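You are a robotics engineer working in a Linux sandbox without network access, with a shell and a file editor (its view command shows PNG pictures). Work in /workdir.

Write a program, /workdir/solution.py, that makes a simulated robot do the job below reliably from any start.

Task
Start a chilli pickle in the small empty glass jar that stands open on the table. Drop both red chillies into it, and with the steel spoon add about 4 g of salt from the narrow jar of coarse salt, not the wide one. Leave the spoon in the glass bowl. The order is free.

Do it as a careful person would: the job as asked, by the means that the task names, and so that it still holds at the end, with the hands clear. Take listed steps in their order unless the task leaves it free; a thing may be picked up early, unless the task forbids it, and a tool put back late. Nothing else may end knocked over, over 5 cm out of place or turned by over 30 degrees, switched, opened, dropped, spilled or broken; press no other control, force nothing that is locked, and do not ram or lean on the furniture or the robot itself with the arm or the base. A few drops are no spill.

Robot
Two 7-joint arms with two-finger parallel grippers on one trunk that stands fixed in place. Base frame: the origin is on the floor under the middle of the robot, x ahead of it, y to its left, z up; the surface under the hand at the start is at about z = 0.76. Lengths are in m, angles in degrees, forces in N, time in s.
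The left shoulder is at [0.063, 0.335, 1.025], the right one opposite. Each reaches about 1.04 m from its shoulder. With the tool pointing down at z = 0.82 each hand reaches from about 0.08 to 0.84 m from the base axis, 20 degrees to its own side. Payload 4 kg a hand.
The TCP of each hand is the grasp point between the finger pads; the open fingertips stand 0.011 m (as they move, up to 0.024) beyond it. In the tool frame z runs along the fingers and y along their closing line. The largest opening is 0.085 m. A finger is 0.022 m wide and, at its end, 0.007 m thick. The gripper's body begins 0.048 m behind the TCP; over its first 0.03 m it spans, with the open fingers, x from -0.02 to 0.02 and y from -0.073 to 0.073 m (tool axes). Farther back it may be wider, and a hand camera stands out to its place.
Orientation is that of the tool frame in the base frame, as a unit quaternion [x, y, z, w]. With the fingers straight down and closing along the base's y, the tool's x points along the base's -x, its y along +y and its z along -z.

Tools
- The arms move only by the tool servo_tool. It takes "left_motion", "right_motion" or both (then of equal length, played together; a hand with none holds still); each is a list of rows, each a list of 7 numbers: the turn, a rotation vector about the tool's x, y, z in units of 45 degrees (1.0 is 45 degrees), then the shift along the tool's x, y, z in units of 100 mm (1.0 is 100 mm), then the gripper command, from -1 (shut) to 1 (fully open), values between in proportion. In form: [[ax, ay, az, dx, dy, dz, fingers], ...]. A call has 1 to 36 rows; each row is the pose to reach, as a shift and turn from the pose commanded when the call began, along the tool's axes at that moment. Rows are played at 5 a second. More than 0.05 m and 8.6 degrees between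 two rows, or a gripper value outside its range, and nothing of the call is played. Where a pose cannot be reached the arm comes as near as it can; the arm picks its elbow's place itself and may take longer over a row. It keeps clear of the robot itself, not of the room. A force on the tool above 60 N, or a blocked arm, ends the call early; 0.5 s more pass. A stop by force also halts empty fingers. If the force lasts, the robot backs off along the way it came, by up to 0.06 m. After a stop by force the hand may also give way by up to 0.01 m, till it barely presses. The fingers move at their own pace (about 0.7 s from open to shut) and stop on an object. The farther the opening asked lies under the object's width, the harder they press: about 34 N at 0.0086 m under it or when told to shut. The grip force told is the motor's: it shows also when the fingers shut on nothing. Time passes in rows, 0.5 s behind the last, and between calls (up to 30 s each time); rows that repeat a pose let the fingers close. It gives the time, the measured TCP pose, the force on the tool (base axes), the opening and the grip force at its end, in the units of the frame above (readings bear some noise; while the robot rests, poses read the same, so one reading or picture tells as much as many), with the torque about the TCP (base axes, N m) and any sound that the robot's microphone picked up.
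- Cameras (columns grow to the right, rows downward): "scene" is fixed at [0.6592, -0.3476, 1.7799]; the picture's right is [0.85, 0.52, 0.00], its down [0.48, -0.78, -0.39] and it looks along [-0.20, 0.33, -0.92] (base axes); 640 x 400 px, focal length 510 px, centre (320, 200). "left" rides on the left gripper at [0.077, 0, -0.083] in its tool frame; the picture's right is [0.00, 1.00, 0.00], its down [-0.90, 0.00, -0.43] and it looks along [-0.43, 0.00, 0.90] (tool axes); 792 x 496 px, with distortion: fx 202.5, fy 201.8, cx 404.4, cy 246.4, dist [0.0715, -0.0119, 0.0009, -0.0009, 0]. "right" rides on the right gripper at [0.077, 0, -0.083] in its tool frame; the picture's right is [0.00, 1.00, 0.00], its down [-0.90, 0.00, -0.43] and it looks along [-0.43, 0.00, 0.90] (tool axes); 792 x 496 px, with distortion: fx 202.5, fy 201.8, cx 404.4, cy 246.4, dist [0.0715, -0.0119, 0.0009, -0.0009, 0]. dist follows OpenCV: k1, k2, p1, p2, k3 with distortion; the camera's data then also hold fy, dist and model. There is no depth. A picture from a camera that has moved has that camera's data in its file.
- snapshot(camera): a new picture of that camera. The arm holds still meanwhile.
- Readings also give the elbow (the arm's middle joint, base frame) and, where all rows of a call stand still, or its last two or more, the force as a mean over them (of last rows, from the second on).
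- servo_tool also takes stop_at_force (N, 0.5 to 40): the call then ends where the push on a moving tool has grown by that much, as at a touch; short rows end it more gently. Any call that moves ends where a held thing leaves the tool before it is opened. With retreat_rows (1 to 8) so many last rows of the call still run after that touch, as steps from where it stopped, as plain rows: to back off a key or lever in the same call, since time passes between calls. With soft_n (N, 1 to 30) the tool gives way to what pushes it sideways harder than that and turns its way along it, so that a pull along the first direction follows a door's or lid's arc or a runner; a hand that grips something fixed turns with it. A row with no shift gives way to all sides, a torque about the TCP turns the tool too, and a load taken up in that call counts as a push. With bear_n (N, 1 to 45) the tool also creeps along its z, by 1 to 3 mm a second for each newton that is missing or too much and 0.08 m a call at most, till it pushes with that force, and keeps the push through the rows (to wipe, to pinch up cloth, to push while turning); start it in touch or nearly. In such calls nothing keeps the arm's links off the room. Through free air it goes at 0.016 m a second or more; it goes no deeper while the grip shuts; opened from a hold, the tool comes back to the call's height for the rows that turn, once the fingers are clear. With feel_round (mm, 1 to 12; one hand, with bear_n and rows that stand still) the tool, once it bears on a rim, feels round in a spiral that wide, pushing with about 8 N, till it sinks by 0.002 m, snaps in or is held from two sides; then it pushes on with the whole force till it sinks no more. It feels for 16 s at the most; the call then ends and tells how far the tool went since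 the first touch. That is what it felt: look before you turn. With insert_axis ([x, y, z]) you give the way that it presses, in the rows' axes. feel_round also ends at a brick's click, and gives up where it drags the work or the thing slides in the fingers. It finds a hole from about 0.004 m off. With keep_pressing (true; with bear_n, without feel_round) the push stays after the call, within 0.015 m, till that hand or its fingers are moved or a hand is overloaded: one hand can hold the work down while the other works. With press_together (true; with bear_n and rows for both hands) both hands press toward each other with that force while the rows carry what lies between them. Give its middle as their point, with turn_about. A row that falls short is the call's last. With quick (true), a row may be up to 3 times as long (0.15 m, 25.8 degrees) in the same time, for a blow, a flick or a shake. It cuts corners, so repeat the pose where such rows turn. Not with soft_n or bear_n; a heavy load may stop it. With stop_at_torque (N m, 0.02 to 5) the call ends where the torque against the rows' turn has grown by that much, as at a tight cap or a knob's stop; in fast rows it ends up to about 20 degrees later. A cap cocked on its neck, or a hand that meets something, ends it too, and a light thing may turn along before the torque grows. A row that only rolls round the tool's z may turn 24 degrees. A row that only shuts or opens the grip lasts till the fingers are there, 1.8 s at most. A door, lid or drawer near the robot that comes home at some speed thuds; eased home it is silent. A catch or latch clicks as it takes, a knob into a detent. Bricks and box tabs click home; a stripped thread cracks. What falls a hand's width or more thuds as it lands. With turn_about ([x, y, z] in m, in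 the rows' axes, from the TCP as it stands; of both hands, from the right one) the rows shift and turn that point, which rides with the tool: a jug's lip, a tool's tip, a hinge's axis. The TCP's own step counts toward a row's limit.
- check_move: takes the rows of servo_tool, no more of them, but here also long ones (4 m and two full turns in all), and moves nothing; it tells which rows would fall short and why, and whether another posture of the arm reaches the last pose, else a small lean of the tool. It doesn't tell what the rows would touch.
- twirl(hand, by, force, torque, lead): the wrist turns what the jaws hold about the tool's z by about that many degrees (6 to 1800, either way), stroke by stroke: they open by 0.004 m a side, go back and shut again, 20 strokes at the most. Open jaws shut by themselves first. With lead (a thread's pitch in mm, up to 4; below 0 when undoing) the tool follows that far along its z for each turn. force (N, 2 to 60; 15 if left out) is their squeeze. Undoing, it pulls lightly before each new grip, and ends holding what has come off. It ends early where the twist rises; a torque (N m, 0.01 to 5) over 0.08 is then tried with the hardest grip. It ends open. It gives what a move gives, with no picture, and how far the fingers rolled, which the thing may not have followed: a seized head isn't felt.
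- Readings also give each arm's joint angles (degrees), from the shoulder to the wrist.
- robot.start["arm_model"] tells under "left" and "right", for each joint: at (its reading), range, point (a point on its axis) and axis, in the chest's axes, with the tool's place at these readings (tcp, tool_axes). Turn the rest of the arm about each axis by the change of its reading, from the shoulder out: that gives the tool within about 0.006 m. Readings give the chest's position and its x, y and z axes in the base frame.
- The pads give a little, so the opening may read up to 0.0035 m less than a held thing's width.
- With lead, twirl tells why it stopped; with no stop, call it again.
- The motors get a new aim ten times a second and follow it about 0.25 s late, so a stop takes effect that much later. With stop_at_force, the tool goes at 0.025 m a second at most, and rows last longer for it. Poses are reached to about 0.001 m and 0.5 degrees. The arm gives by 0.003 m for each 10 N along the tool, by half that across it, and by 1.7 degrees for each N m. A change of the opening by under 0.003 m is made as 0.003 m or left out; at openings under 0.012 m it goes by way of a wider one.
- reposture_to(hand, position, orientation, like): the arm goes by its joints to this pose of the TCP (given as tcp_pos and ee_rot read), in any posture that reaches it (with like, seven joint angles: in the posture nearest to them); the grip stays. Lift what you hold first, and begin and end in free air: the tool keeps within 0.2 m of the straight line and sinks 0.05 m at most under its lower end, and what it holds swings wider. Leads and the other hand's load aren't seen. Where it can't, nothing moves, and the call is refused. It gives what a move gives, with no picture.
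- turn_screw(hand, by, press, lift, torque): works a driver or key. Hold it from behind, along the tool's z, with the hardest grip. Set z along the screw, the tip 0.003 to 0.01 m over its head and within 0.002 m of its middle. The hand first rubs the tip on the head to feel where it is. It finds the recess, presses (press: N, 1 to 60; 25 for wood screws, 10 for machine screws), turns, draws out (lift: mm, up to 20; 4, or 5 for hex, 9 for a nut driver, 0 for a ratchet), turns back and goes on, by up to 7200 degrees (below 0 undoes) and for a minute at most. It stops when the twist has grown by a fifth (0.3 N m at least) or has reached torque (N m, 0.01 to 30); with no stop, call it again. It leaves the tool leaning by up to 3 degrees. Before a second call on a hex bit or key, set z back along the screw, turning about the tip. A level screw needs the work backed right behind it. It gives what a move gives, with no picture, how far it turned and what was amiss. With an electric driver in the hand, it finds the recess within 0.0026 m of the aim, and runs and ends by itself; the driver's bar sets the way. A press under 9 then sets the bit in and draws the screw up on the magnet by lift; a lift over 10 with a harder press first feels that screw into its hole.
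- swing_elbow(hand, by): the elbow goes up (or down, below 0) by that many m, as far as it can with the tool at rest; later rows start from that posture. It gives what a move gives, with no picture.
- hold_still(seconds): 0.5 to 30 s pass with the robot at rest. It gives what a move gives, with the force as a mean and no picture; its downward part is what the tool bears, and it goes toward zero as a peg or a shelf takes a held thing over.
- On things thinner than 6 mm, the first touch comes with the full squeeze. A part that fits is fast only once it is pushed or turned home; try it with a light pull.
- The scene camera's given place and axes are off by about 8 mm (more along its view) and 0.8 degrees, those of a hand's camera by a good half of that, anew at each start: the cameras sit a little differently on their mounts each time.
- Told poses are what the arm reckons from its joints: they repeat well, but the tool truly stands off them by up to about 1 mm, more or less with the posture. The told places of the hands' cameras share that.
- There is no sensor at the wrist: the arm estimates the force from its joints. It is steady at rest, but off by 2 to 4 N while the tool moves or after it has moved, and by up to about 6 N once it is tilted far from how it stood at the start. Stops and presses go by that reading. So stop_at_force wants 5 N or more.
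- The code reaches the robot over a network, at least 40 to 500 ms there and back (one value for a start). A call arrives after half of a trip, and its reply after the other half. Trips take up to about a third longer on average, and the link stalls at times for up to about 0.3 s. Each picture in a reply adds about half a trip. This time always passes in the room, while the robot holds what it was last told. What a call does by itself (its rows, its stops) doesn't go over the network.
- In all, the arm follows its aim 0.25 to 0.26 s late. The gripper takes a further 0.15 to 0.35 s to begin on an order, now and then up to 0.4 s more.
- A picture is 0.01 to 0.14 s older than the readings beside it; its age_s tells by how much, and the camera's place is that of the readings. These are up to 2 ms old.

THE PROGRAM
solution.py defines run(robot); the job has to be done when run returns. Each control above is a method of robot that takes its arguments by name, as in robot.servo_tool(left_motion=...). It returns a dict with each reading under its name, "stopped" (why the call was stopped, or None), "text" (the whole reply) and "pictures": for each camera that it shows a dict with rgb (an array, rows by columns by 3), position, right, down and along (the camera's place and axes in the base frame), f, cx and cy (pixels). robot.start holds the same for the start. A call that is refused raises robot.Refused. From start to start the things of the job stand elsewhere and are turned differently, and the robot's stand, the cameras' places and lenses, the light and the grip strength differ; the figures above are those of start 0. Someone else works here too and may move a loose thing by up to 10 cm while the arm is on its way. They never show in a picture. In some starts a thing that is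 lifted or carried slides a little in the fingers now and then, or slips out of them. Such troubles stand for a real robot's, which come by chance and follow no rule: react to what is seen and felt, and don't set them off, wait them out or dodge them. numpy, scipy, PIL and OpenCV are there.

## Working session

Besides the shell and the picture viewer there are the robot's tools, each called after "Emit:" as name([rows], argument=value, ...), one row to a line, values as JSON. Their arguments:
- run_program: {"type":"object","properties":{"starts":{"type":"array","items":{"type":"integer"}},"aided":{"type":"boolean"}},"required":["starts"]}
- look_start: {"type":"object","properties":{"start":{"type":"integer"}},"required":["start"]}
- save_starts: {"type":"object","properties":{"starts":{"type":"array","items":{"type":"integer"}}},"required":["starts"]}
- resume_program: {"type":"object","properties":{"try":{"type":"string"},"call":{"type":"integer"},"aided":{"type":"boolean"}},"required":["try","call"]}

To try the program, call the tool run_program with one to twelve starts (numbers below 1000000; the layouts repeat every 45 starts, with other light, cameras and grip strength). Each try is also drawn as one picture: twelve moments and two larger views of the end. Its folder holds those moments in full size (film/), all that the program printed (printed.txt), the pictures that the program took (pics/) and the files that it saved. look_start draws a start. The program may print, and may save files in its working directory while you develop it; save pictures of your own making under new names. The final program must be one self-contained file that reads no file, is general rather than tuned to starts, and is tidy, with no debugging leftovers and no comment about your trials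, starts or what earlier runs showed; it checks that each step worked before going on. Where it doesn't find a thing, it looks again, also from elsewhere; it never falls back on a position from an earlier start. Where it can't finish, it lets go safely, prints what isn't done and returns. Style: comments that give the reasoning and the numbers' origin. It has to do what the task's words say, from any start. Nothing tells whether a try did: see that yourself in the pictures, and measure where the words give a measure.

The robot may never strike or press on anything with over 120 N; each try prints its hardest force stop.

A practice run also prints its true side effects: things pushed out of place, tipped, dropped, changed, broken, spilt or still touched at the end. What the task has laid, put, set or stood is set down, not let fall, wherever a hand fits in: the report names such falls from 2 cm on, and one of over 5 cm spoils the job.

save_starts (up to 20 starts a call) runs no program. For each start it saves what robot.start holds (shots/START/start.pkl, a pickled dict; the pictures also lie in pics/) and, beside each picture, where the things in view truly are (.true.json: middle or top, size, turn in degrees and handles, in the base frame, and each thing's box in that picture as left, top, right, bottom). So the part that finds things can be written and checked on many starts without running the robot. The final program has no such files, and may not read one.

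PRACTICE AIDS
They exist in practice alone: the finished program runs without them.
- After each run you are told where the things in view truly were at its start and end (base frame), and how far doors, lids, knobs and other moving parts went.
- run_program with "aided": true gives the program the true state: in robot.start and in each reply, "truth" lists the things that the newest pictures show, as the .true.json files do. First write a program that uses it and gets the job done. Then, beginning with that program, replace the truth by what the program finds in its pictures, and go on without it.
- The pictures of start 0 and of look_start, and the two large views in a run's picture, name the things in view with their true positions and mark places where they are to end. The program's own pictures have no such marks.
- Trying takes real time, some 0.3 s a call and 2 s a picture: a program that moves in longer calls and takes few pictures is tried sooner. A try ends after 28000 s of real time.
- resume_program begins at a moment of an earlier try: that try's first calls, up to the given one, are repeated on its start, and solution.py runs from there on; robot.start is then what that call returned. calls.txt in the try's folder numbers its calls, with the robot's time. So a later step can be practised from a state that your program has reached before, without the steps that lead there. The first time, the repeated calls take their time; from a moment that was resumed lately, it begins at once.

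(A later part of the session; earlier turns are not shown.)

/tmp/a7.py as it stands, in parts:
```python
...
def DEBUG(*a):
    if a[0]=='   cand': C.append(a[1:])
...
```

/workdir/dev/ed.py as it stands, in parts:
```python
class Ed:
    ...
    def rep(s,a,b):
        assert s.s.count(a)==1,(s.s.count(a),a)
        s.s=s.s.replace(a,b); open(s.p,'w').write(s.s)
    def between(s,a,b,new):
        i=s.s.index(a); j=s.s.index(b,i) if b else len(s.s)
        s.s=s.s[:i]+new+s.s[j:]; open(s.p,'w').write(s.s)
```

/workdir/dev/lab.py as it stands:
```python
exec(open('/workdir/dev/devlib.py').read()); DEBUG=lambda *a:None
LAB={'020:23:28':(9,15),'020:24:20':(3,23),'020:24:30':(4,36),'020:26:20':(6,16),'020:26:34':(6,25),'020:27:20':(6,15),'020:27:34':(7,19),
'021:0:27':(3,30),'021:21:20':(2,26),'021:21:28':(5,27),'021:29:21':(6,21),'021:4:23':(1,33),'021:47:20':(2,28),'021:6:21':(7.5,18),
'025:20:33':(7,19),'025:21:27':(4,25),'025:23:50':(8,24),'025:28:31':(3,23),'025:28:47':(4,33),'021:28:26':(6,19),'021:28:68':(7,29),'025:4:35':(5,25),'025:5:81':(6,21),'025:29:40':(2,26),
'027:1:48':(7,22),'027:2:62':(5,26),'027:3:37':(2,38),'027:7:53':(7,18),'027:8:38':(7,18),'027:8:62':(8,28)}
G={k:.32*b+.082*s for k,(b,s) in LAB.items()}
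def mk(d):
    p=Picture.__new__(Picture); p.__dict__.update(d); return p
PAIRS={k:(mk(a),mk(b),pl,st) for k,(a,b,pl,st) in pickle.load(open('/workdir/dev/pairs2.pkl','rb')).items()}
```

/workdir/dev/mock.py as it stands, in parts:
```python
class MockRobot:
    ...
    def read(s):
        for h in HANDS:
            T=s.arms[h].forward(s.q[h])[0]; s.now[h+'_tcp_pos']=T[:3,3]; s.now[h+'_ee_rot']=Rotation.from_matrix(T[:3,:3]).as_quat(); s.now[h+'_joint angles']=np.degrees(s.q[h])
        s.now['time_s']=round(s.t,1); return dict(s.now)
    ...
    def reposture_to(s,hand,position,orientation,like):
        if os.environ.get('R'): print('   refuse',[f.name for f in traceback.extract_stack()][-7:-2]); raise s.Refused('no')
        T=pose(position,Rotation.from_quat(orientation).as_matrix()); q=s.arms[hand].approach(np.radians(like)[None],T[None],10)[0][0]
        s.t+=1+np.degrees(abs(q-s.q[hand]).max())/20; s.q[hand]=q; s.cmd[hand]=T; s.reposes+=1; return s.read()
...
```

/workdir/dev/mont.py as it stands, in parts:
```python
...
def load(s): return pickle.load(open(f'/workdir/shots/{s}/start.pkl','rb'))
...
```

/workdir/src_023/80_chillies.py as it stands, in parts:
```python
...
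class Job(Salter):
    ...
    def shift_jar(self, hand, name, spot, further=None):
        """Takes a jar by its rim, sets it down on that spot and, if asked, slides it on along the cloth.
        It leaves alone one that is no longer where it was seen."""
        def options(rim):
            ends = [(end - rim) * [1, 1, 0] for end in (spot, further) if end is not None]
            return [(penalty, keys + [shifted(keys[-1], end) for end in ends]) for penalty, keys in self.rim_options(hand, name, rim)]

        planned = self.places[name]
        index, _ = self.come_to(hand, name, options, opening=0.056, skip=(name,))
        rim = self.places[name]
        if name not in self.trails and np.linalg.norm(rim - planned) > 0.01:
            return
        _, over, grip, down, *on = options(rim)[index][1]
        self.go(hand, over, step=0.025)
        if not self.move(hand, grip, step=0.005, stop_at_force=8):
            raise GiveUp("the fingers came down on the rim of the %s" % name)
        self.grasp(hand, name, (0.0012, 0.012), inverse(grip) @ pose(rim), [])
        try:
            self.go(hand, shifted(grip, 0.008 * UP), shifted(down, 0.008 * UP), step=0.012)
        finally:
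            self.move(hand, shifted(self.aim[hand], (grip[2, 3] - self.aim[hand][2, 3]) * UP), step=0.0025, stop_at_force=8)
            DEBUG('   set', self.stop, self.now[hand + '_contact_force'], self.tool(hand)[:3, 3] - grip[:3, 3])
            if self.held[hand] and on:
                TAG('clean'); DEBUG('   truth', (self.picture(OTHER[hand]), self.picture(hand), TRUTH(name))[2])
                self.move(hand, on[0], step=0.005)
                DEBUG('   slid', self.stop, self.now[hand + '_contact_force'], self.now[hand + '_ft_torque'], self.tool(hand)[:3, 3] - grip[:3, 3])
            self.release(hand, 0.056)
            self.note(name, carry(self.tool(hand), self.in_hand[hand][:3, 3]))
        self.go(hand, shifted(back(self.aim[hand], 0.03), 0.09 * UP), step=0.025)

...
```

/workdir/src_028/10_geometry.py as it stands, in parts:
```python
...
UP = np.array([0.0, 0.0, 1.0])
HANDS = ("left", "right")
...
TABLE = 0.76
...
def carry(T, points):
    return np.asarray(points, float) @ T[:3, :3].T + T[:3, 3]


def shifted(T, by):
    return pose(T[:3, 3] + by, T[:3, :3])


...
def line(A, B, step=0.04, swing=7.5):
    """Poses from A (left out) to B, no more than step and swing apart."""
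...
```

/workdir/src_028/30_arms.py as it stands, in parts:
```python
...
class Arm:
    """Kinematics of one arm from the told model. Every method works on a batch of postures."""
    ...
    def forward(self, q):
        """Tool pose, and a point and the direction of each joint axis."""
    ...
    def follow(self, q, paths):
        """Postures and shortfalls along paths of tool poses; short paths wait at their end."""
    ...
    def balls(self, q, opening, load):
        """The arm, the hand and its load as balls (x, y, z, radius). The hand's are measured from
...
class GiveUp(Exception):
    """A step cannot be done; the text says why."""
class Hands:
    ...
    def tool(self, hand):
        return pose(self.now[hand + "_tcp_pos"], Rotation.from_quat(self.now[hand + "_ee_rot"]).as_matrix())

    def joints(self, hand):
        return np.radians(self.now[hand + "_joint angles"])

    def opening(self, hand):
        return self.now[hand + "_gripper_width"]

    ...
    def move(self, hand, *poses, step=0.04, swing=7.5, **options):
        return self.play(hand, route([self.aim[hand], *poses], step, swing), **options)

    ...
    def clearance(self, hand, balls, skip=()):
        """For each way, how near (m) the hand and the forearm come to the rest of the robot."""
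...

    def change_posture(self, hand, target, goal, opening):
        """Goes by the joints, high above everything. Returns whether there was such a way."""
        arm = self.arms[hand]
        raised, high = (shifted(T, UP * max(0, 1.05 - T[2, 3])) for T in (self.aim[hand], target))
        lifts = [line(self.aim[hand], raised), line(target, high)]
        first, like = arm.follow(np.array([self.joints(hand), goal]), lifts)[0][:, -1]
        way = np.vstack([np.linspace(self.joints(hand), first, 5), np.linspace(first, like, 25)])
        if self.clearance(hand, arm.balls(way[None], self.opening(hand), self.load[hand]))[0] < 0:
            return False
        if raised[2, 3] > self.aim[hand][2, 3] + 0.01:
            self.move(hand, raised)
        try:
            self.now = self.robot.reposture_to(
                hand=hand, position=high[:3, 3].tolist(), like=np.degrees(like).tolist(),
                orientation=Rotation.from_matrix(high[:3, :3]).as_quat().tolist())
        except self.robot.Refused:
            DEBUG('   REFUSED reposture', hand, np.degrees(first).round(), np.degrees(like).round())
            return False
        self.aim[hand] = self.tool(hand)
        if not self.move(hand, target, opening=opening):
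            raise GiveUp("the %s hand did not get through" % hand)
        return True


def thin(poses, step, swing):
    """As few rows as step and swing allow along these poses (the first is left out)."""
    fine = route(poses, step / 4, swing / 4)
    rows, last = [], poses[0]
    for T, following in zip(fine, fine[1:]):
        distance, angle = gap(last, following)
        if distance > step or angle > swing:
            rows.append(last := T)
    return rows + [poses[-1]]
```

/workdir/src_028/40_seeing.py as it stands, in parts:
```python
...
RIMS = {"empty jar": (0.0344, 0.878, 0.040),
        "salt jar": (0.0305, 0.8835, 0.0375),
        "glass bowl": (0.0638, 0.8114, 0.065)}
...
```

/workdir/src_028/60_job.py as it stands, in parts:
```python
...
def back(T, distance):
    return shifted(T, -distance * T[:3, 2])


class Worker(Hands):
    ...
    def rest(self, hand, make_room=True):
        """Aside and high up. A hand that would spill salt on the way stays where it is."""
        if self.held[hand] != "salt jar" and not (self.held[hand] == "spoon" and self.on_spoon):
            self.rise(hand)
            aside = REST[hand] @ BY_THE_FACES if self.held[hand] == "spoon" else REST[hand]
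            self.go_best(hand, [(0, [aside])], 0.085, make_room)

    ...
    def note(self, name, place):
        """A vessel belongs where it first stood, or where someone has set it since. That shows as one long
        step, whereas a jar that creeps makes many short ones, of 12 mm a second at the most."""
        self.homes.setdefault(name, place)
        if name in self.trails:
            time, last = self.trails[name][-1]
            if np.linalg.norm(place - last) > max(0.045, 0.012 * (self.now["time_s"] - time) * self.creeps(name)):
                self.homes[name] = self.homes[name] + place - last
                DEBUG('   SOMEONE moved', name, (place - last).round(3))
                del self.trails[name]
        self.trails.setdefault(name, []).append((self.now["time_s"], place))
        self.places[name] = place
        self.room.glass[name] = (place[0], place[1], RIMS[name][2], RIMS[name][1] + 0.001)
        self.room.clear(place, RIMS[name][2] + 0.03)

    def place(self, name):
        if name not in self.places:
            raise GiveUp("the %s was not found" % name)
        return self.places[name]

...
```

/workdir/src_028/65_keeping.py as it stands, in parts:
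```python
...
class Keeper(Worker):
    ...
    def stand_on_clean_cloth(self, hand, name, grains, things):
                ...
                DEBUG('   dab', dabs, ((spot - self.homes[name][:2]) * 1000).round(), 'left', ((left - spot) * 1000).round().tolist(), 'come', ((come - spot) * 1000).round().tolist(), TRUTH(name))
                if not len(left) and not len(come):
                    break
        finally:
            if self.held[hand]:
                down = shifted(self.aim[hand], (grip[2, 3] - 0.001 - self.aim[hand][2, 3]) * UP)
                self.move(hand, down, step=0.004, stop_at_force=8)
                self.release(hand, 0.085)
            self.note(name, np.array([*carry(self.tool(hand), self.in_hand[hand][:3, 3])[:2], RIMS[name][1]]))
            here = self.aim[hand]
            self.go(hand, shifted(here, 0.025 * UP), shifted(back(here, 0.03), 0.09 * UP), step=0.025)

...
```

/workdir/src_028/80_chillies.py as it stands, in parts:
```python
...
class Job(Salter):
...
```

```bash
cd /workdir && grep -H "   elbow" runs/02[5-8]*/log.txt | python3 -c "
import sys,re
for l in sys.stdin:
    m=re.match(r'runs/(\S+)/log.txt:\s+elbow (\w+) \[(.*?)\] \[(.*?)\].* ([\d.]+)$',l.strip())
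    d=[float(x) for x in m.group(3).split()]
    if d[2]>0.08:
        t=float(m.group(5)); prev=[x for x in open('runs/%s/moves.txt'%m.group(1)) if float(x.split()[0])<t-0.05][-2:]
        print(m.group(1),m.group(2),d,m.group(4),t)
        for p in prev: print('      ',re.sub(r'\[\"(left|right) joints.*','',p.strip())[:200])
"; grep -H REFUSED runs/0*/log.txt | cut -d: -f1 | uniq -c
```

```text
025_start23 left [0.059, 0.187, 0.105]  26.  59.  17.  78. -69. -32.  34. 185.5
       176.2 servo_tool ['reach', 'go_best', 'rest'] ('right', 5, [0.5702, -0.2799, 1.0507], [-32, 32, -3, 112, -82, 76, 53], 0.0015, [-2.9, -0.5, -2.1]) None 
       180.6 servo_tool ['reach', 'go_best', 'come_to'] ('left', 15, [0.8802, 0.2741, 0.9099], [46, 74, 64, 79, -6, -3, -60], 0.0851, [-0.5, -0.8, 0.7]) None 
025_start5 right [-0.012, 0.233, 0.144]  -4.  50. -12. 111.  71. -50. -17. 224.4
       216.6 servo_tool ['reach', 'go_best', 'rest'] ('left', 17, [0.5193, 0.3292, 1.0488], [-13, -1, -13, 122, -1, 19, 0], 0.0849, [-0.9, -0.8, -0.4]) None 
       220.9 servo_tool ['reach', 'go_best', 'take_spoon'] ('right', 13, [0.6077, -0.0434, 0.8834], [-33, 72, -63, 110, 45, -9, 33], 0.0363, [3.7, 3.4, 0.3]) None 
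026_start2 right [0.041, 0.287, 0.252] -19.  48. -14. 102. -86.  74.  58. 86.2
       77.0 servo_tool ['rise', 'show_spoon', 'prepare'] ('right', 2, [0.5633, 0.0267, 0.9595], [-12, 47, -51, 123, 7, -36, -56], 0.0017, [-1.9, 3.1, -1.8]) None 
       81.4 servo_tool ['reach', 'go_best', 'show_spoon'] ('right', 17, [0.6014, -0.1157, 1.0171], [-50, 86, -86, 100, 0, 24, -2], 0.0017, [-3.2, 3.0, -2.7]) None 
026_start6 right [0.033, 0.272, 0.372] -40.  60. -50. 101. -67.  48.  52. 76.9
       68.8 servo_tool ['rise', 'show_spoon', 'prepare'] ('right', 2, [0.5665, 0.0243, 0.9601], [-12, 45, -47, 122, 16, -33, -64], 0.0016, [-1.6, -0.2, 0.8]) None 
       71.8 servo_tool ['reach', 'go_best', 'show_spoon'] ('right', 7, [0.6011, -0.1157, 1.0177], [-47, 102, -106, 100, 50, 34, -43], 0.0016, [-1.0, -1.1, 0.7]) None 
026_start7 right [0.035, 0.277, 0.356] -38.  58. -46. 101. -71.  52.  54. 75.2
       67.2 servo_tool ['rise', 'show_spoon', 'prepare'] ('right', 2, [0.5671, 0.0239, 0.96], [-13, 46, -49, 122, 16, -33, -62], 0.0015, [0.8, 2.7, -1.9]) None 
       70.1 servo_tool ['reach', 'go_best', 'show_spoon'] ('right', 7, [0.6013, -0.1152, 1.0178], [-48, 100, -103, 101, 45, 31, -39], 0.0015, [0.3, 1.8, -2.0]) None 
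026_start7 left [0.081, 0.201, 0.114]  30.  54.  14.  91. -60. -39.  25. 89.0
       81.3 swing_elbow ['raise_elbow', 'reach', 'go_best'] ('right', 0, [0.5697, -0.2793, 1.0503], [-43, 33, -18, 112, -78, 68, 51], 0.0015, [0.3, 1.1, -1.0]) None []
       85.2 servo_tool ['reach', 'go_best', 'come_to'] ('left', 13, [0.8197, 0.232, 0.9092], [55, 71, 63, 92, -14, -10, -51], 0.0853, [0.7, 2.6, 1.1]) None 
027_start1 right [0.04, 0.288, 0.265] -18.  48. -13. 102. -87.  75.  59. 144.4
       135.1 servo_tool ['rise', 'show_spoon', 'add_salt'] ('right', 2, [0.5717, 0.0719, 0.9601], [-8, 49, -50, 116, 14, -29, -59], 0.0015, [-0.2, -2.9, -3.4]) None 
       139.5 servo_tool ['reach', 'go_best', 'show_spoon'] ('right', 17, [0.6018, -0.1147, 1.0166], [-50, 88, -88, 101, 6, 24, -6], 0.0015, [-0.1, 0.1, 0.3]) None 
027_start2 right [-0.053, 0.242, 0.135]   2.  46. -16. 132.  38. -56.   7. 147.9
       139.4 servo_tool ['reach', 'go_best', 'rest'] ('left', 12, [0.5208, 0.3299, 1.0502], [8, -2, 8, 122, 0, 20, 0], 0.0848, [-1.8, -0.4, -1.9]) None 
       144.7 servo_tool ['reach', 'go_best', 'take_spoon'] ('right', 20, [0.5279, -0.0272, 0.8874], [-27, 67, -61, 131, 5, -40, 62], 0.0363, [-2.9, 0.7, -2.4]) None 
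027_start2 right [0.04, 0.288, 0.266] -19.  48. -14. 102. -86.  74.  59. 166.9
       157.5 servo_tool ['rise', 'show_spoon', 'add_salt'] ('right', 2, [0.5654, 0.024, 0.9592], [-14, 47, -51, 122, 14, -32, -59], 0.0017, [-2.4, 0.7, -3.5]) None 
       161.9 servo_tool ['reach', 'go_best', 'show_spoon'] ('right', 17, [0.6016, -0.1153, 1.0171], [-50, 88, -89, 100, 7, 24, -7], 0.0017, [-3.7, 0.8, -3.6]) None 
027_start25 right [0.033, 0.26, 0.164] -19.  48. -14.  98. -82.  77.  54. 218.8
       211.4 servo_tool ['empty_spoon', 'add_salt', 'insist'] ('right', 24, [0.9163, 0.013, 0.994], [23, 60, 4, 42, -8, 25, -14], 0.0015, [1.6, -1.5, 0.8]) None 
       215.8 servo_tool ['bring_spoon', 'add_salt', 'insist'] ('right', 11, [0.588, -0.1055, 1.031], [-46, 73, -73, 97, -33, 36, 26], 0.0015, [3.6, -1.8, -0.7]) None 
027_start3 right [0.017, 0.218, 0.293] -16.  56. -15.  76. -77.  79.  40. 159.4
       150.3 swing_elbow ['raise_elbow', 'reach', 'go_best'] ('right', 0, [0.6273, -0.1391, 0.9212], [-1, 31, -19, 118, 7, -14, -62], 0.0016, [0.0, 0.1, -3.2]) None []
       154.4 servo_tool ['bring_spoon', 'add_salt', 'insist'] ('right', 9, [0.6759, -0.114, 1.0326], [-37, 98, -107, 75, 32, 50, -24], 0.0016, [-2.9, -2.4, -0.3]) None 
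027_start7 right [0.035, 0.276, 0.363] -39.  58. -48. 101. -70.  50.  54. 121.7
       113.6 servo_tool ['rise', 'show_spoon', 'add_salt'] ('right', 2, [0.5667, 0.0259, 0.96], [-12, 46, -48, 122, 16, -33, -62], 0.0015, [0.5, 0.1, -1.8]) None 
       116.5 servo_tool ['reach', 'go_best', 'show_spoon'] ('right', 7, [0.601, -0.1152, 1.0165], [-48, 101, -104, 101, 48, 32, -42], 0.0015, [0.8, 1.0, -1.6]) None 
027_start7 left [0.081, 0.199, 0.111]  31.  55.  16.  92. -59. -38.  23. 135.8
       128.3 swing_elbow ['raise_elbow', 'reach', 'go_best'] ('right', 0, [0.5697, -0.2797, 1.05], [-46, 34, -22, 112, -77, 65, 50], 0.0015, [-0.2, 0.7, -0.7]) None []
       132.1 servo_tool ['reach', 'go_best', 'come_to'] ('left', 13, [0.8185, 0.2331, 0.909], [55, 70, 62, 93, -17, -11, -49], 0.0853, [-0.3, 1.2, -0.2]) None 
027_start8 right [0.035, 0.278, 0.357] -38.  58. -46. 101. -70.  51.  54. 99.5
       90.7 servo_tool ['rise', 'show_spoon', 'add_salt'] ('right', 2, [0.5526, 0.1372, 0.9601], [11, 48, -49, 115, -22, -46, -43], 0.0017, [-2.3, -2.0, 0.5]) None 
       94.3 servo_tool ['reach', 'go_best', 'show_spoon'] ('right', 11, [0.6013, -0.1146, 1.0175], [-48, 100, -103, 101, 46, 31, -40], 0.0017, [-2.2, -1.6, 0.3]) None 
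028_start49 right [0.034, 0.275, 0.364] -38.  58. -47. 101. -69.  50.  53. 140.6
       131.4 servo_tool ['rise', 'show_spoon', 'add_salt'] ('right', 2, [0.5568, 0.1864, 0.9601], [20, 48, -42, 107, -27, -42, -44], 0.0017, [-0.8, -2.3, 3.0]) None 
       135.4 servo_tool ['reach', 'go_best', 'show_spoon'] ('right', 12, [0.6015, -0.1151, 1.0171], [-47, 101, -105, 101, 48, 32, -41], 0.0017, [-1.1, -3.4, 4.1]) None 
028_start62 left [0.063, 0.216, 0.11]  27.  51.  18. 102. -54. -42.  14. 124.7
       116.7 servo_tool ['reach', 'go_best', 'rest'] ('right', 5, [0.5699, -0.2798, 1.0501], [-32, 32, -3, 112, -82, 75, 52], 0.0017, [-2.6, -0.5, 0.3]) None 
       121.5 servo_tool ['reach', 'go_best', 'come_to'] ('left', 14, [0.7728, 0.3333, 0.9084], [51, 67, 61, 103, -20, -17, -45], 0.0852, [1.5, -2.4, 1.3]) None 
028_start62 right [-0.062, 0.12, 0.083]    8.   69.  -47.   53. -170.  -20.  159. 215.9
       210.9 servo_tool ['empty_spoon', 'bring_salt', 'add_salt'] ('right', 28, [0.765, 0.0313, 1.031], [-2, 55, -62, 60, -127, -44, 152], 0.0017, [-1.5, -1.6, -0.3]) None 
       213.7 servo_tool ['reach', 'go_best', 'look_into_jar'] ('right', 7, [0.7926, 0.1536, 0.9229], [4, 74, -64, 52, -136, -24, 139], 0.0017, [-2.4, -0.8, 0.4]) None 
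028_start62 right [0.099, 0.316, 0.282]  -74.   72.  -90.  111. -174.  -24.  161. 224.2
       218.1 servo_tool ['rise', 'rest', 'return_salt_jar'] ('right', 2, [0.7927, 0.1536, 0.9594], [7, 67, -50, 51, -164, -24, 154], 0.0017, [-2.4, 0.5, 1.2]) None 
       222.3 servo_tool ['reach', 'go_best', 'rest'] ('right', 17, [0.5694, -0.2798, 1.0493], [-73, 81, -98, 111, -146, -27, 136], 0.0017, [-2.5, -1.5, 1.2]) None 
028_start62 right [0.043, 0.298, 0.336]  -52.   88.  -89.  108. -171.  -14.  170. 251.5
       246.2 hold_still ['rise', 'return_salt_jar', 'insist'] ('left', 0, [0.7761, 0.3344, 0.9568], [32, 46, 25, 101, -59, -33, 20], 0.0852, [1.5, -2.1, 0.7]) ('right', 0, [0.5697, -0.2798, 1.0495], [-74, 72
       249.2 servo_tool ['reach', 'go_best', 'show_spoon'] ('right', 11, [0.5938, -0.1215, 1.018], [-52, 96, -98, 108, -132, -19, 135], 0.0017, [-1.4, -1.2, 0.8]) None 
028_start62 right [-0.067, 0.189, 0.164]  -18.   73.  -71.   91. -162.   -9.  153. 263.3
       258.9 servo_tool ['reach', 'go_best', 'rest'] ('left', 10, [0.5189, 0.3312, 1.0493], [14, -2, 15, 122, 0, 19, 1], 0.0852, [1.1, -2.8, 1.0]) None 
       261.6 servo_tool ['reach', 'go_best', 'come_to'] ('right', 9, [0.6256, 0.0871, 0.9342], [-19, 75, -74, 91, -141, -10, 134], 0.0017, [-2.1, -1.1, 1.4]) None 
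028_start63 right [0.114, 0.277, 0.16] -50.  35. -28. 112. -75.  62.  49. 471.7
       464.1 servo_tool ['empty_spoon', 'bring_salt', 'add_salt'] ('right', 25, [0.8882, 0.0612, 1.0214], [9, 66, -49, 34, 37, 37, -10], 0.0015, [-0.8, 0.2, -1.2]) None 
       468.4 servo_tool ['reach', 'go_best', 'rest'] ('right', 18, [0.5687, -0.2807, 1.0503], [-74, 63, -80, 111, -24, 26, 8], 0.0015, [1.1, 2.1, -0.9]) None 
028_start68 right [0.031, 0.269, 0.379] -41.  61. -52. 101. -66.  46.  51. 165.3
       155.7 servo_tool ['rise', 'show_spoon', 'add_salt'] ('right', 2, [0.5673, 0.0724, 0.9602], [-3, 46, -45, 118, 10, -34, -62], 0.0015, [-0.6, -1.2, 2.8]) None 
       159.9 servo_tool ['reach', 'go_best', 'show_spoon'] ('right', 8, [0.6018, -0.1141, 1.0177], [-46, 103, -108, 100, 52, 34, -45], 0.0015, [-1.9, -1.8, 2.5]) None 
      6 runs/025_start4/log.txt
      2 runs/027_start8/log.txt
     24 runs/028_start49/log.txt
      2 runs/028_start62/log.txt
      6 runs/028_start63/log.txt
```

```bash
cd /workdir && cat > /tmp/rp.py <<'EOF'
exec(open('/workdir/dev/devlib.py').read())
import pickle,glob,re
st=pickle.load(open('shots/4/start.pkl','rb'))
arms={h:Arm(st,h) for h in HANDS}
print(np.degrees(arms['right'].limits).round().tolist())
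def stats(h,a,b):
    T=arms[h].forward(np.radians(np.linspace(a,b,41)))[0]; P=T[:,:3,3]
    d=P[-1]-P[0]; s=np.clip((P-P[0])@d/(d@d+1e-9),0,1); dev=np.linalg.norm(P-P[0]-s[:,None]*d,axis=1).max()
    return 'dev %.3f sink %.3f rise %.3f len %.2f'%(dev,min(P[0,2],P[-1,2])-P[:,2].min(),P[:,2].max()-max(P[0,2],P[-1,2]),np.linalg.norm(d))
seen=set()
for f in sorted(glob.glob('runs/02*/log.txt')):
    for l in open(f):
        m=re.match(r'\s+REFUSED reposture (\w+) \[(.*?)\] \[(.*?)\]',l)
        if m:
            a,b=[np.array(m.group(k).split(),float) for k in(2,3)]
            key=(f,tuple((b/10).round()))
            if key not in seen: seen.add(key); print('REF',f[5:16],m.group(1),a,b,stats(m.group(1),a,b))
for f in sorted(glob.glob('runs/0[12]*/moves.txt')):
    last={}
    for l in open(f):
        for h,q in re.findall(r"\('(left|right)', \d+, \[.*?\], \[(.*?)\]",l):
            q=np.array(q.split(','),float)
            if 'reposture_to' in l and h in last: print('ok ',f[5:16],h,last[h],q,stats(h,last[h],q))
            last[h]=q
EOF
python3 /tmp/rp.py
```

```text
[[-175.0, 175.0], [-126.0, 126.0], [-175.0, 175.0], [2.0, 145.0], [-175.0, 175.0], [-117.0, 117.0], [-175.0, 175.0]]
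REF 025_start4/ right [ -4.  43.  11. 102. -94.  90.  55.] [ 40.  29. -10. 106. -22. -21. -66.] dev 0.186 sink 0.174 rise 0.000 len 0.30
REF 025_start4/ right [ -4.  43.  11. 102. -94.  90.  55.] [ 47.  33. -20.  99. -68. -41. -32.] dev 0.149 sink 0.145 rise 0.000 len 0.33
REF 025_start4/ right [ -4.  42.  10. 106. -97.  89.  57.] [ 41.  28. -10. 106. -27. -23. -62.] dev 0.189 sink 0.180 rise 0.000 len 0.29
REF 027_start8/ right [ -18.   38.  -10.  117. -102.   72.   68.] [ 41.  25. -15. 112. -47. -32. -46.] dev 0.175 sink 0.161 rise 0.000 len 0.27
REF 027_start8/ right [ -18.   38.  -10.  117. -102.   72.   68.] [ 22.  25. -18. 113.  11. -22. -85.] dev 0.214 sink 0.188 rise 0.000 len 0.23
REF 028_start49 right [ -1.  42.  14. 105. -98.  91.  56.] [ 40.  29.  -9. 104. -16. -18. -71.] dev 0.197 sink 0.181 rise 0.000 len 0.30
REF 028_start49 right [ -1.  42.  14. 105. -98.  91.  56.] [ 49.  33. -15.  98. -68. -35. -33.] dev 0.146 sink 0.141 rise 0.000 len 0.33
REF 028_start62 right [ -19.   61.  -75.   86. -167.  -18.  147.] [ 40.  27. -18. 111. -52. -36. -42.] dev 0.159 sink 0.154 rise 0.000 len 0.10
REF 028_start62 right [ -20.   65.  -81.   86. -148.  -20.  131.] [ 26.  26. -16. 112.   3. -23. -79.] dev 0.121 sink 0.116 rise 0.000 len 0.07
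REF 028_start63 right [ -7.  61. -13.  60. -76.  81.  29.] [ -21.   32.   13.  113.   95.  -84. -127.] dev 0.370 sink 0.231 rise 0.000 len 0.28
ok  020_start23 right [ 24. -10.   7. 115.   1.  75. -45.] [  3. -10. -10. 114.  -2.  75. 139.] dev 0.001 sink 0.000 rise 0.000 len 0.01
ok  020_start26 right [ 14. -10.  -2. 115.   0.  75. -69.] [  1. -10. -13. 114.  -2.  75. -65.] dev 0.000 sink 0.000 rise 0.000 len 0.01
ok  020_start27 right [  54.   24.   46.  123. -116.   56.  132.] [  0.  22. -26. 121.  52. -31. -25.] dev 0.250 sink 0.179 rise 0.000 len 0.01
ok  021_start18 left [ 14.  46.  13.  75. -88. -30.  64.] [  7.  46.   0.  75. -82. -37.  64.] dev 0.001 sink 0.000 rise 0.000 len 0.01
ok  021_start18 right [ -74.   72.  -90.  110. -173.  -24.  160.] [-21.  31.  12. 113. -85.  83.  53.] dev 0.207 sink 0.147 rise 0.000 len 0.01
ok  025_start18 left [ 13.  50.  31.  71. -41.  -4.  15.] [  8.  49.  18.  71. -64. -11.  45.] dev 0.003 sink 0.000 rise 0.000 len 0.02
ok  025_start23 right [ 39. -11.  19. 115.   4.  75. -49.] [  4. -10.  -9. 114.  -2.  75. 139.] dev 0.002 sink 0.000 rise 0.001 len 0.00
ok  025_start28 right [ 50.  23.  41. 122.  64. -53. -48.] [  4.  -6. -12. 112.  -1.  75.   0.] dev 0.206 sink 0.019 rise 0.009 len 0.36
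ok  025_start4/ right [ -3.  42.  11. 106. -97.  89.  57.] [  18.   32.  -24.  103. -145.   18.   77.] dev 0.076 sink 0.000 rise 0.019 len 0.27
ok  027_start1/ left [ 42.  19.  11.  97.  38.  41. -70.] [ 28.  19.  -8.  96.  46.  46. -76.] dev 0.001 sink 0.000 rise 0.000 len 0.01
ok  027_start1/ right [ 51. -11.  12. 115.   2.  75.  77.] [ -7. -12. -34. 114.  -6.  76.  92.] dev 0.005 sink 0.000 rise 0.004 len 0.01
ok  027_start25 left [  4.  -2.   4. 122.   0.  20.   0.] [   7.   68.    6.   14.  122.  -80. -107.] dev 0.323 sink 0.000 rise 0.283 len 0.44
ok  027_start8/ right [ -18.   38.  -10.  117. -102.   72.   68.] [  26.   25.  -13.  113. -166.   23.   90.] dev 0.064 sink 0.000 rise 0.010 len 0.23
ok  028_start62 right [ -20.   65.  -80.   86. -148.  -20.  131.] [   5.   32.  -28.  104.   65.  -23. -120.] dev 0.109 sink 0.072 rise 0.024 len 0.05
ok  028_start62 right [ 19.  32.   9.  98.  88. -57. -56.] [ -9.  -2. -53. 107.  -2.  74. -23.] dev 0.155 sink 0.001 rise 0.079 len 0.38
ok  028_start63 left [ 14.  51.  32.  71. -42.  -4.  14.] [  8.  49.  18.  71. -62. -11.  42.] dev 0.002 sink 0.000 rise 0.000 len 0.01
ok  028_start63 right [ -7.  61. -13.  60. -75.  81.  29.] [ -22.   32.   11.  112.   95.  -83. -127.] dev 0.367 sink 0.224 rise 0.000 len 0.27
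ok  028_start63 right [ -8.  60. -14.  62. -75.  81.  30.] [ -21.   32.   12.  112.   95.  -84. -127.] dev 0.367 sink 0.230 rise 0.000 len 0.26
ok  028_start68 left [ 17.  20. -28.  97.  57.  36. -69.] [  18.   54.   -7.   52. -105.  -55.   88.] dev 0.245 sink 0.000 rise 0.134 len 0.37
ok  028_start68 left [   5.   24.  -46.   98. -112.  -43.  104.] [ -1.  -2.  -1. 122.  -1.  19.   1.] dev 0.118 sink 0.000 rise 0.091 len 0.29
```

```bash
cd /workdir && grep -H "LOAD\|SALT\|counted\|shed\|scooped" runs/028*/log.txt | sed 's/runs\/028_start//; s/\/log.txt//' | awk -F: '{if($1!=p){printf "\n%s:",$1;p=$1}; printf "%s |",$2}' | sed 's/   */ /g' | fold -w 220; echo; cat dev/pairs2.py dev/s1.py; python3 dev/pairs2.py 028
```

```text
49: LOAD False 0.0 180.3 | LOAD True 2.7 186.0 | scooped 0.072 heap 0.0666 | counted 2.94 alike 1.00 (change 2.87 colour 3.04) | SALT load 2.70 spooned 2.70 total 2.89 204.8 | LOAD False 0.01 213.1 | LOAD True 1.37 218.5
 | scooped 0.0686 heap 0.0659 | LOAD False 0.54 224.2 | shed 48.80307443053382 | LOAD True 2.23 229.5 | scooped 0.0674 heap 0.0635 | LOAD False 1.3 235.0 | shed 48.80307443053382 | LOAD False 0.09 240.5 | shed 51.8030744
3053382 | LOAD True 0.95 246.0 | scooped 0.0654 heap 0.0636 | counted 3.82 alike 1.00 (change 3.77 colour 3.90) | SALT load 0.95 spooned 3.65 total 3.83 263.1 |
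54: LOAD False 0.0 230.0 | LOAD True 2.88 236.0 | scooped 0.072 heap 0.0663 | counted 3.64 alike 1.00 (change 3.28 colour 4.18) | SALT load 2.88 spooned 2.88 total 3.49 258.0 | LOAD False 0.02 368.5 | LOAD True 0.66 374.
4 | scooped 0.0671 heap 0.0658 | counted 4.42 alike 1.00 (change 3.94 colour 5.13) | SALT load 0.66 spooned 3.54 total 4.36 393.2 |
57: LOAD False 0.0 208.9 | LOAD True 1.03 214.6 | scooped 0.072 heap 0.07 | LOAD True 2.38 220.4 | scooped 0.0755 heap 0.0718 | LOAD True 3.12 226.2 | scooped 0.0759 heap 0.0721 | counted 2.49 alike 1.00 (change 2.38 col
our 2.66) | SALT load 3.12 spooned 3.12 total 2.62 244.4 | LOAD False 0.04 252.4 | LOAD True 2.6 258.2 | scooped 0.0746 heap 0.0694 | LOAD False 1.31 263.7 | shed 47.85949527654982 | counted 3.56 alike 1.00 (change 3.46 
colour 3.71) | SALT load 1.31 spooned 4.43 total 3.63 279.9 |
62: LOAD False 0.0 152.0 | LOAD True 4.33 157.8 | scooped 0.072 heap 0.0634 | LOAD False 2.63 162.7 | shed 40.91 | counted 3.78 alike 1.00 (change 3.77 colour 3.80) | SALT load 2.63 spooned 2.63 total 3.55 180.0 | LOAD F
alse 0.0 188.2 | LOAD True 0.56 193.6 | scooped 0.0642 heap 0.0631 | counted 4.72 alike 1.00 (change 4.95 colour 4.37) | SALT load 0.56 spooned 3.18 total 4.60 215.9 |
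63: LOAD False 0.09 376.1 | LOAD True 3.89 382.0 | scooped 0.072 heap 0.0643 | LOAD False 2.76 387.1 | shed 40.91 | SALT load 2.76 spooned 2.76 total 2.76 402.9 | LOAD False 0.2 431.9 | LOAD True 4.07 437.6 | scooped 0.0
663 heap 0.0584 | LOAD False 2.4 442.9 | shed 48.36297483636364 | LOAD False 1.01 448.3 | shed 51.36297483636364 | SALT load 1.01 spooned 3.77 total 3.77 464.1 |
68: LOAD False 0.05 221.8 | LOAD True 2.69 227.7 | scooped 0.072 heap 0.0667 | counted 2.86 alike 1.00 (change 2.87 colour 2.85) | SALT load 2.69 spooned 2.69 total 2.83 247.6 | LOAD False 0.0 258.9 | LOAD True 1.58 264.
8 | scooped 0.0688 heap 0.0656 | LOAD False 0.05 270.7 | shed 48.584055499217456 | LOAD True 1.13 276.4 | scooped 0.0677 heap 0.0655 | counted 4.91 alike 1.00 (change 5.39 colour 4.18) | SALT load 1.13 spooned 3.82 total
 4.72 296.2 |
71: LOAD False 0.03 160.3 | LOAD True 1.7 166.2 | scooped 0.072 heap 0.0686 | LOAD True 3.65 172.4 | scooped 0.0735 heap 0.0679 | counted 3.07 alike 1.00 (change 3.03 colour 3.14) | SALT load 3.65 spooned 3.65 total 3.19
 191.1 | LOAD False 0.04 201.0 | LOAD True 2.18 206.8 | scooped 0.0693 heap 0.065 | LOAD False 1.37 212.7 | shed 49.83383716901818 | LOAD False 0.03 219.0 | shed 52.83383716901818 | LOAD True 1.1 225.0 | scooped 0.0664 h
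eap 0.0642 | LOAD False 0.03 230.9 | shed 49.83383716901818 | LOAD True 1.35 236.9 | scooped 0.0656 heap 0.063 | LOAD False 1.11 242.8 | shed 49.83383716901818 | LOAD False 0.97 249.1 | shed 52.83383716901818 | counted 4
.09 alike 1.00 (change 4.10 colour 4.08) | SALT load 0.97 spooned 4.61 total 4.11 267.5 |
73: LOAD False 0.0 240.2 | LOAD True 2.04 246.3 | scooped 0.072 heap 0.068 | LOAD True 3.56 252.4 | scooped 0.0725 heap 0.0674 | counted 3.89 alike 1.00 (change 3.88 colour 3.90) | SALT load 3.56 spooned 3.56 total 3.82 
272.4 |
exec(open('/workdir/dev/devlib.py').read()); DEBUG=lambda *a:None
import re
out=pickle.load(open('/workdir/dev/pairs2.pkl','rb')) if os.path.exists('/workdir/dev/pairs2.pkl') else {}
for run in sys.argv[1:]:
  for d in sorted(glob.glob(f'/workdir/runs/{run}_start*')):
    s=int(d.split('start')[-1]); bare=None
    for p in [p for p in metapics(s,run) if p.tag=='count']:
        place,score=find_vessel([p],'empty jar',p.m['places']['empty jar'],0.04)
        if np.linalg.norm((p.eye-place)[:2])>0.022 or score<0.35: continue
        if bare is None: bare,stood=p,place; continue
        k='%s:%d:%d'%(run,s,p.k); out[k]=(p.__dict__,bare.__dict__,place,stood); print(k,round(salt_by_change(p,bare,place),2),round(1000*np.linalg.norm(place-stood)),round(p.eye[2],3))
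pickle.dump(out,open('/workdir/dev/pairs2.pkl','wb'))
exec(open('/workdir/dev/lab.py').read())
def flat(p,b,rim,step=0.000125,R=0.04):
    grid=Grid.around(rim,R,step); pts=grid.points(JAR_FLOOR)
    px=p.project(pts).astype(np.float32)
    return cv2.remap(p.rgb,px,None,cv2.INTER_LANCZOS4)
ims=[]
for k in sys.argv[2:]:
    p,b,pl,st=PAIRS[k]; im=flat(p,b,pl).astype(np.float32)
    g=im[...,1:].mean(2); lo,hi=np.percentile(g,20),np.percentile(g,99.7); g=np.clip((g-lo)/(hi-lo),0,1)*255
    g=np.dstack([g]*3).astype(np.uint8).copy(); cv2.putText(g,k,(5,20),0,0.6,(255,255,0),2); ims.append(g)
save(tile(ims,int(sys.argv[1])))
028:49:42 2.87 0 1.0
028:49:54 3.77 1 1.0
028:54:45 3.28 1 1.003
028:54:66 3.94 0 1.003
028:57:45 2.38 0 0.998
028:57:53 3.46 0 0.998
028:62:34 3.77 0 1.0
028:62:41 4.95 0 1.001
028:68:43 2.87 0 1.0
028:68:52 5.39 0 1.0
028:71:32 3.03 1 0.999
028:71:46 4.1 0 0.999
028:73:59 3.88 0 1.001
```

```bash
cd /workdir && python3 dev/s1.py 2 028:62:34 028:62:41 028:68:43 028:68:52
```

```text
(no output)
```

View /workdir/view/a.png

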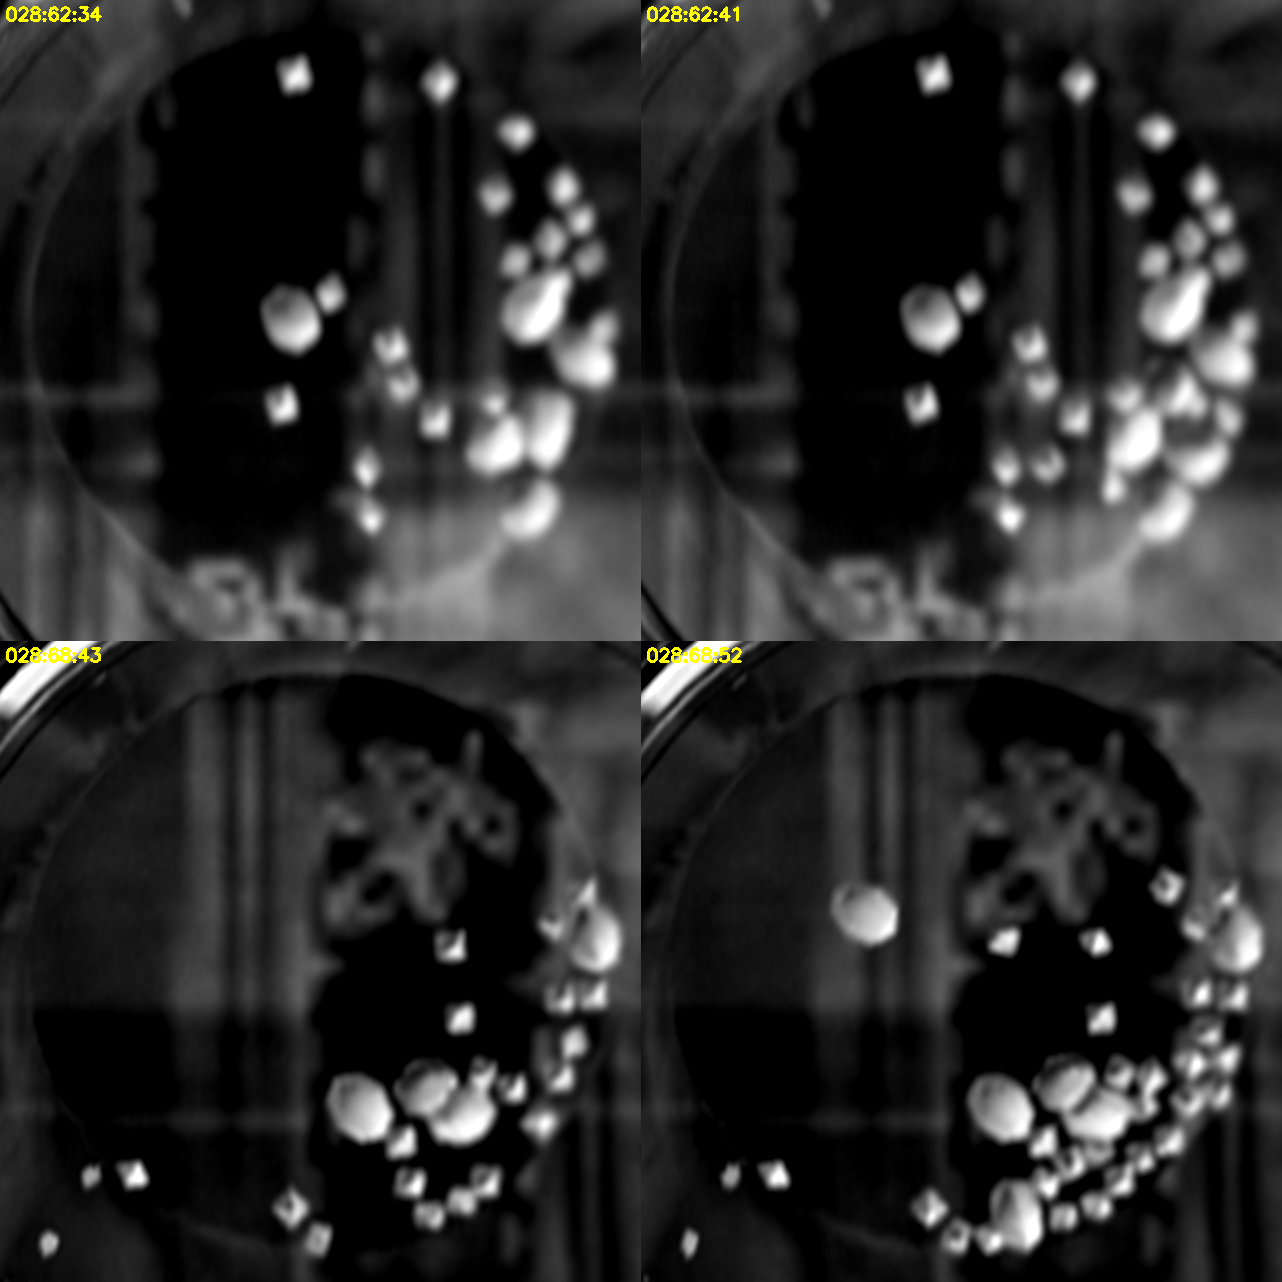

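```bash
cd /workdir && cat > /tmp/e.py <<'EOF'
exec(open('/workdir/dev/ed.py').read())
e=Ed('src/30_arms.py')
e.between('''    def change_posture(''','''def thin(''','''    def change_posture(self, hand, target, goal, opening):
        """Goes by the joints, high above everything. The robot refuses a way on which the hand would hang low,
        as it does while the wrist straightens; that is then done in stages, with the shoulder leant back.
        Returns whether there was such a way."""
        arm = self.arms[hand]
        raised, high = (shifted(T, UP * max(0, 1.05 - T[2, 3])) for T in (self.aim[hand], target))
        lifts = [line(self.aim[hand], raised), line(target, high)]
        first, last = arm.follow(np.array([self.joints(hand), goal]), lifts)[0][:, -1]
        direct, staged = np.linspace(first, last, 25), np.linspace(first, last, 25)
        for _ in range(4):      # a radian of the shoulder lifts the hand by about 0.6 m
            staged[1:-1, 1] -= np.maximum(0, 1.1 - arm.forward(staged[1:-1])[0][:, 2, 3]) / 0.6
        ways = np.array([np.vstack([np.linspace(self.joints(hand), first, 5), way]) for way in (direct, staged)])
        clear = self.clearance(hand, arm.balls(ways, self.opening(hand), self.load[hand])) > 0
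        if clear.any() and raised[2, 3] > self.aim[hand][2, 3] + 0.01:
            self.move(hand, raised)
        if not (clear[0] and self.by_joints(hand, last)
                or clear[1] and all(self.by_joints(hand, posture) for posture in staged[6::6])):
            return False
        if not self.move(hand, target, opening=opening):
            raise GiveUp("the %s hand did not get through" % hand)
        return True

    def by_joints(self, hand, posture):
        T = self.arms[hand].forward(posture)[0]
        try:
            self.now = self.robot.reposture_to(hand=hand, position=T[:3, 3].tolist(), like=np.degrees(posture).tolist(),
                                               orientation=Rotation.from_matrix(T[:3, :3]).as_quat().tolist())
        except self.robot.Refused as why:
            DEBUG('   REFUSED reposture', hand, np.degrees(self.joints(hand)).round(), np.degrees(posture).round(), why)
            return False
        self.aim[hand] = self.tool(hand)
        DEBUG('   reposture', hand, np.degrees(posture).round(), np.degrees(self.joints(hand)).round(), self.tool(hand)[:3, 3].round(2), self.now['time_s'], self.now['stopped'])
        return True


''')
e=Ed('src/60_job.py')
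e.rep('''        self.homes.setdefault(name, place)
''','''        place = np.array([*place[:2], RIMS[name][1]])
        self.homes.setdefault(name, place)
''')
e=Ed('src/65_keeping.py')
e.rep('''            self.note(name, np.array([*carry(self.tool(hand), self.in_hand[hand][:3, 3])[:2], RIMS[name][1]]))
''','''            self.note(name, carry(self.tool(hand), self.in_hand[hand][:3, 3]))
''')
EOF
python3 /tmp/e.py
cat > exp/repose.py <<'EOF'

def run(robot):
    job = Job(robot)
    cases = [([-1,42,14,105,-98,91,56],[40,29,-9,104,-16,-18,-71]), ([-1,42,14,105,-98,91,56],[49,33,-15,98,-68,-35,-33]),
             ([-18,38,-10,117,-102,72,68],[22,25,-18,113,11,-22,-85]), ([-19,61,-75,86,-167,-18,147],[40,27,-18,111,-52,-36,-42]),
             ([-7,61,-13,60,-76,81,29],[-21,32,13,113,95,-84,-127])]
    n = int(abs(robot.start['left_tcp_pos'][0]) * 1e4) % 1
    job.room.heights[:] = TABLE
    job.rest('left')
    arm = job.arms['right']
    for a, b in cases:
        for q in np.radians([a, b]):
            DEBUG('CASE', np.degrees(q))
            ok = job.change_posture('right', arm.forward(q)[0], q, None)
            DEBUG(' ->', ok, np.degrees(job.joints('right')).round(), job.now['time_s'])
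EOF
dev/build.sh exp/repose.py; sed -n 1,200p dev/mock.py | grep -n "repos" 
```

```text
2390 solution.py
7:        s.cmd={h:s.arms[h].forward(s.q[h])[0] for h in HANDS}; s.log=[]; s.block={h:0 for h in HANDS}; s.reposes=0; s.pics=0; s.now['stopped']=None
27:    def reposture_to(s,hand,position,orientation,like):
30:        s.t+=1+np.degrees(abs(q-s.q[hand]).max())/20; s.q[hand]=q; s.cmd[hand]=T; s.reposes+=1; return s.read()
```

Emit:
run_program(starts=[4], aided=true)

```text
start 4: the program ran to its end; ended at 102 s after 21 calls; force stops 0; side effects: none; picture: runs/029_start4/film.png
truly, at the start (base frame, m): chilli middle [0.252, -0.004, 0.763], turned 149.0 degrees; empty jar middle [0.664, 0.085, 0.819], turned 146.0 degrees; chilli middle [0.261, -0.267, 0.764], turned -72.0 degrees; spoon middle [0.683, 0.26, 0.8], turned 13.0 degrees; salt jar middle [0.982, 0.264, 0.821], turned -75.0 degrees; glass bowl middle [0.638, 0.258, 0.787], turned -90.0 degrees; candle middle [0.49, 0.265, 0.782], turned -90.0 degrees; chilli middle [0.509, -0.103, 0.764], turned -90.0 degrees; turmeric slice middle [0.497, -0.014, 0.767], turned 50.0 degrees; ginger slice middle [0.504, 0.147, 0.773], turned -170.0 degrees; turmeric slice middle [0.519, 0.003, 0.773], turned -170.0 degrees; ginger slice middle [0.502, 0.148, 0.768], turned -90.0 degrees; turmeric slice middle [0.526, -0.022, 0.769], turned -20.0 degrees; chilli middle [0.509, -0.173, 0.763], turned -95.0 degrees; turmeric slice middle [0.502, 0.02, 0.768], turned 120.0 degrees; blue saucer middle [0.515, -0.005, 0.769], turned -90.0 degrees
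truly, at the end (base frame, m): chilli middle [0.252, -0.004, 0.763], turned 149.0 degrees; empty jar middle [0.664, 0.085, 0.819], turned 146.0 degrees; chilli middle [0.261, -0.267, 0.764], turned -72.0 degrees; spoon middle [0.683, 0.26, 0.8], turned 13.0 degrees; salt jar middle [0.982, 0.264, 0.821], turned -75.0 degrees; glass bowl middle [0.638, 0.258, 0.787], turned -90.0 degrees; candle middle [0.49, 0.265, 0.782], turned -90.0 degrees; turmeric root middle [0.509, -0.334, 0.768], turned -90.0 degrees; garlic bulb middle [0.656, -0.299, 0.772], turned -127.0 degrees; chilli middle [0.508, -0.235, 0.763], turned -89.0 degrees; garlic bulb middle [0.666, -0.265, 0.771], turned 35.0 degrees; garlic bulb middle [0.67, -0.336, 0.773], turned -95.0 degrees; garlic bulb middle [0.692, -0.292, 0.772], turned -156.0 degrees; turmeric root middle [0.498, -0.381, 0.768], turned -90.0 degrees; chilli middle [0.509, -0.173, 0.763], turned -95.0 degrees; garlic bulb middle [0.707, -0.315, 0.771], turned -6.0 degrees
```

```bash
cd /workdir && cut -c1-330 runs/029_start4/log.txt
```

```text
      pic 0 left 0.0  ['__init__', '__init__', '__init__']
      pic 1 right 0.0  ['__init__', '__init__', '__init__']
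CASE [ -1.  42.  14. 105. -98.  91.  56.]
   reposture right [ -1.  42.  14. 105. -98.  91.  56.] [ -3.  42.  12. 105. -97.  90.  56.] [ 0.6  -0.12  1.06] 11.6 None
 -> True [ -3.  42.  12. 105. -98.  90.  57.] 12.6
CASE [ 40.  29.  -9. 104. -16. -18. -71.]
   reposture right [ 40.  29.  -9. 104. -16. -18. -71.] [ 39.  29. -10. 104. -19. -18. -67.] [0.56 0.18 1.05] 20.7 None
 -> True [ 38.  29. -12. 104. -18. -19. -68.] 21.8
CASE [ -1.  42.  14. 105. -98.  91.  56.]
   reposture right [ -1.  42.  14. 105. -98.  91.  56.] [ -2.  42.  12. 105. -98.  90.  56.] [ 0.6  -0.12  1.06] 29.5 None
 -> True [ -2.  42.  12. 105. -98.  90.  56.] 30.5
CASE [ 49.  33. -15.  98. -68. -35. -33.]
   reposture right [ 49.  33. -15.  98. -69. -35. -32.] [ 49.  33. -15.  98. -69. -35. -32.] [0.54 0.21 1.05] 37.8 None
 -> True [ 49.  33. -15.  98. -68. -35. -33.] 38.8
CASE [ -18.   38.  -10.  117. -102.   72.   68.]
   reposture right [ -18.   38.  -10.  117. -102.   72.   67.] [ -18.   38.  -10.  117. -102.   72.   67.] [ 0.59 -0.13  1.05] 45.2 None
 -> True [ -18.   38.  -10.  117. -102.   72.   68.] 46.3
CASE [ 22.  25. -18. 113.  11. -22. -85.]
   reposture right [ 22.  25. -18. 113.  11. -22. -85.] [ 22.  25. -19. 113.   9. -22. -83.] [0.56 0.1  1.05] 54.9 None
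 -> True [ 20.  25. -20. 112.  11. -21. -84.] 55.9
CASE [ -19.   61.  -75.   86. -167.  -18.  147.]
   reposture right [ -19.   61.  -75.   86. -167.  -18.  147.] [ -19.   62.  -77.   86. -158.  -18.  139.] [0.63 0.09 1.06] 68.4 None
 -> True [ -19.   63.  -78.   86. -158.  -19.  140.] 69.4
CASE [ 40.  27. -18. 111. -52. -36. -42.]
   reposture right [ 40.  27. -18. 111. -52. -36. -42.] [ 40.  27. -18. 111. -53. -36. -42.] [0.54 0.13 1.05] 79.5 None
 -> True [ 40.  27. -18. 111. -51. -37. -43.] 80.6
CASE [ -7.  61. -13.  60. -76.  81.  29.]
   reposture right [ -7.  61. -13.  60. -76.  81.  29.] [ -8.  61. -16.  60. -74.  79.  29.] [ 0.7  -0.04  1.05] 87.5 None
 -> True [ -8.  62. -16.  60. -74.  80.  29.] 88.5
CASE [ -21.   32.   13.  113.   95.  -84. -127.]
   reposture right [ -21.   32.   13.  113.   95.  -84. -127.] [ -22.   32.   11.  113.   95.  -83. -127.] [ 0.57 -0.28  1.05] 100.7 None
 -> True [ -22.   32.   11.  113.   95.  -83. -127.] 101.8
```

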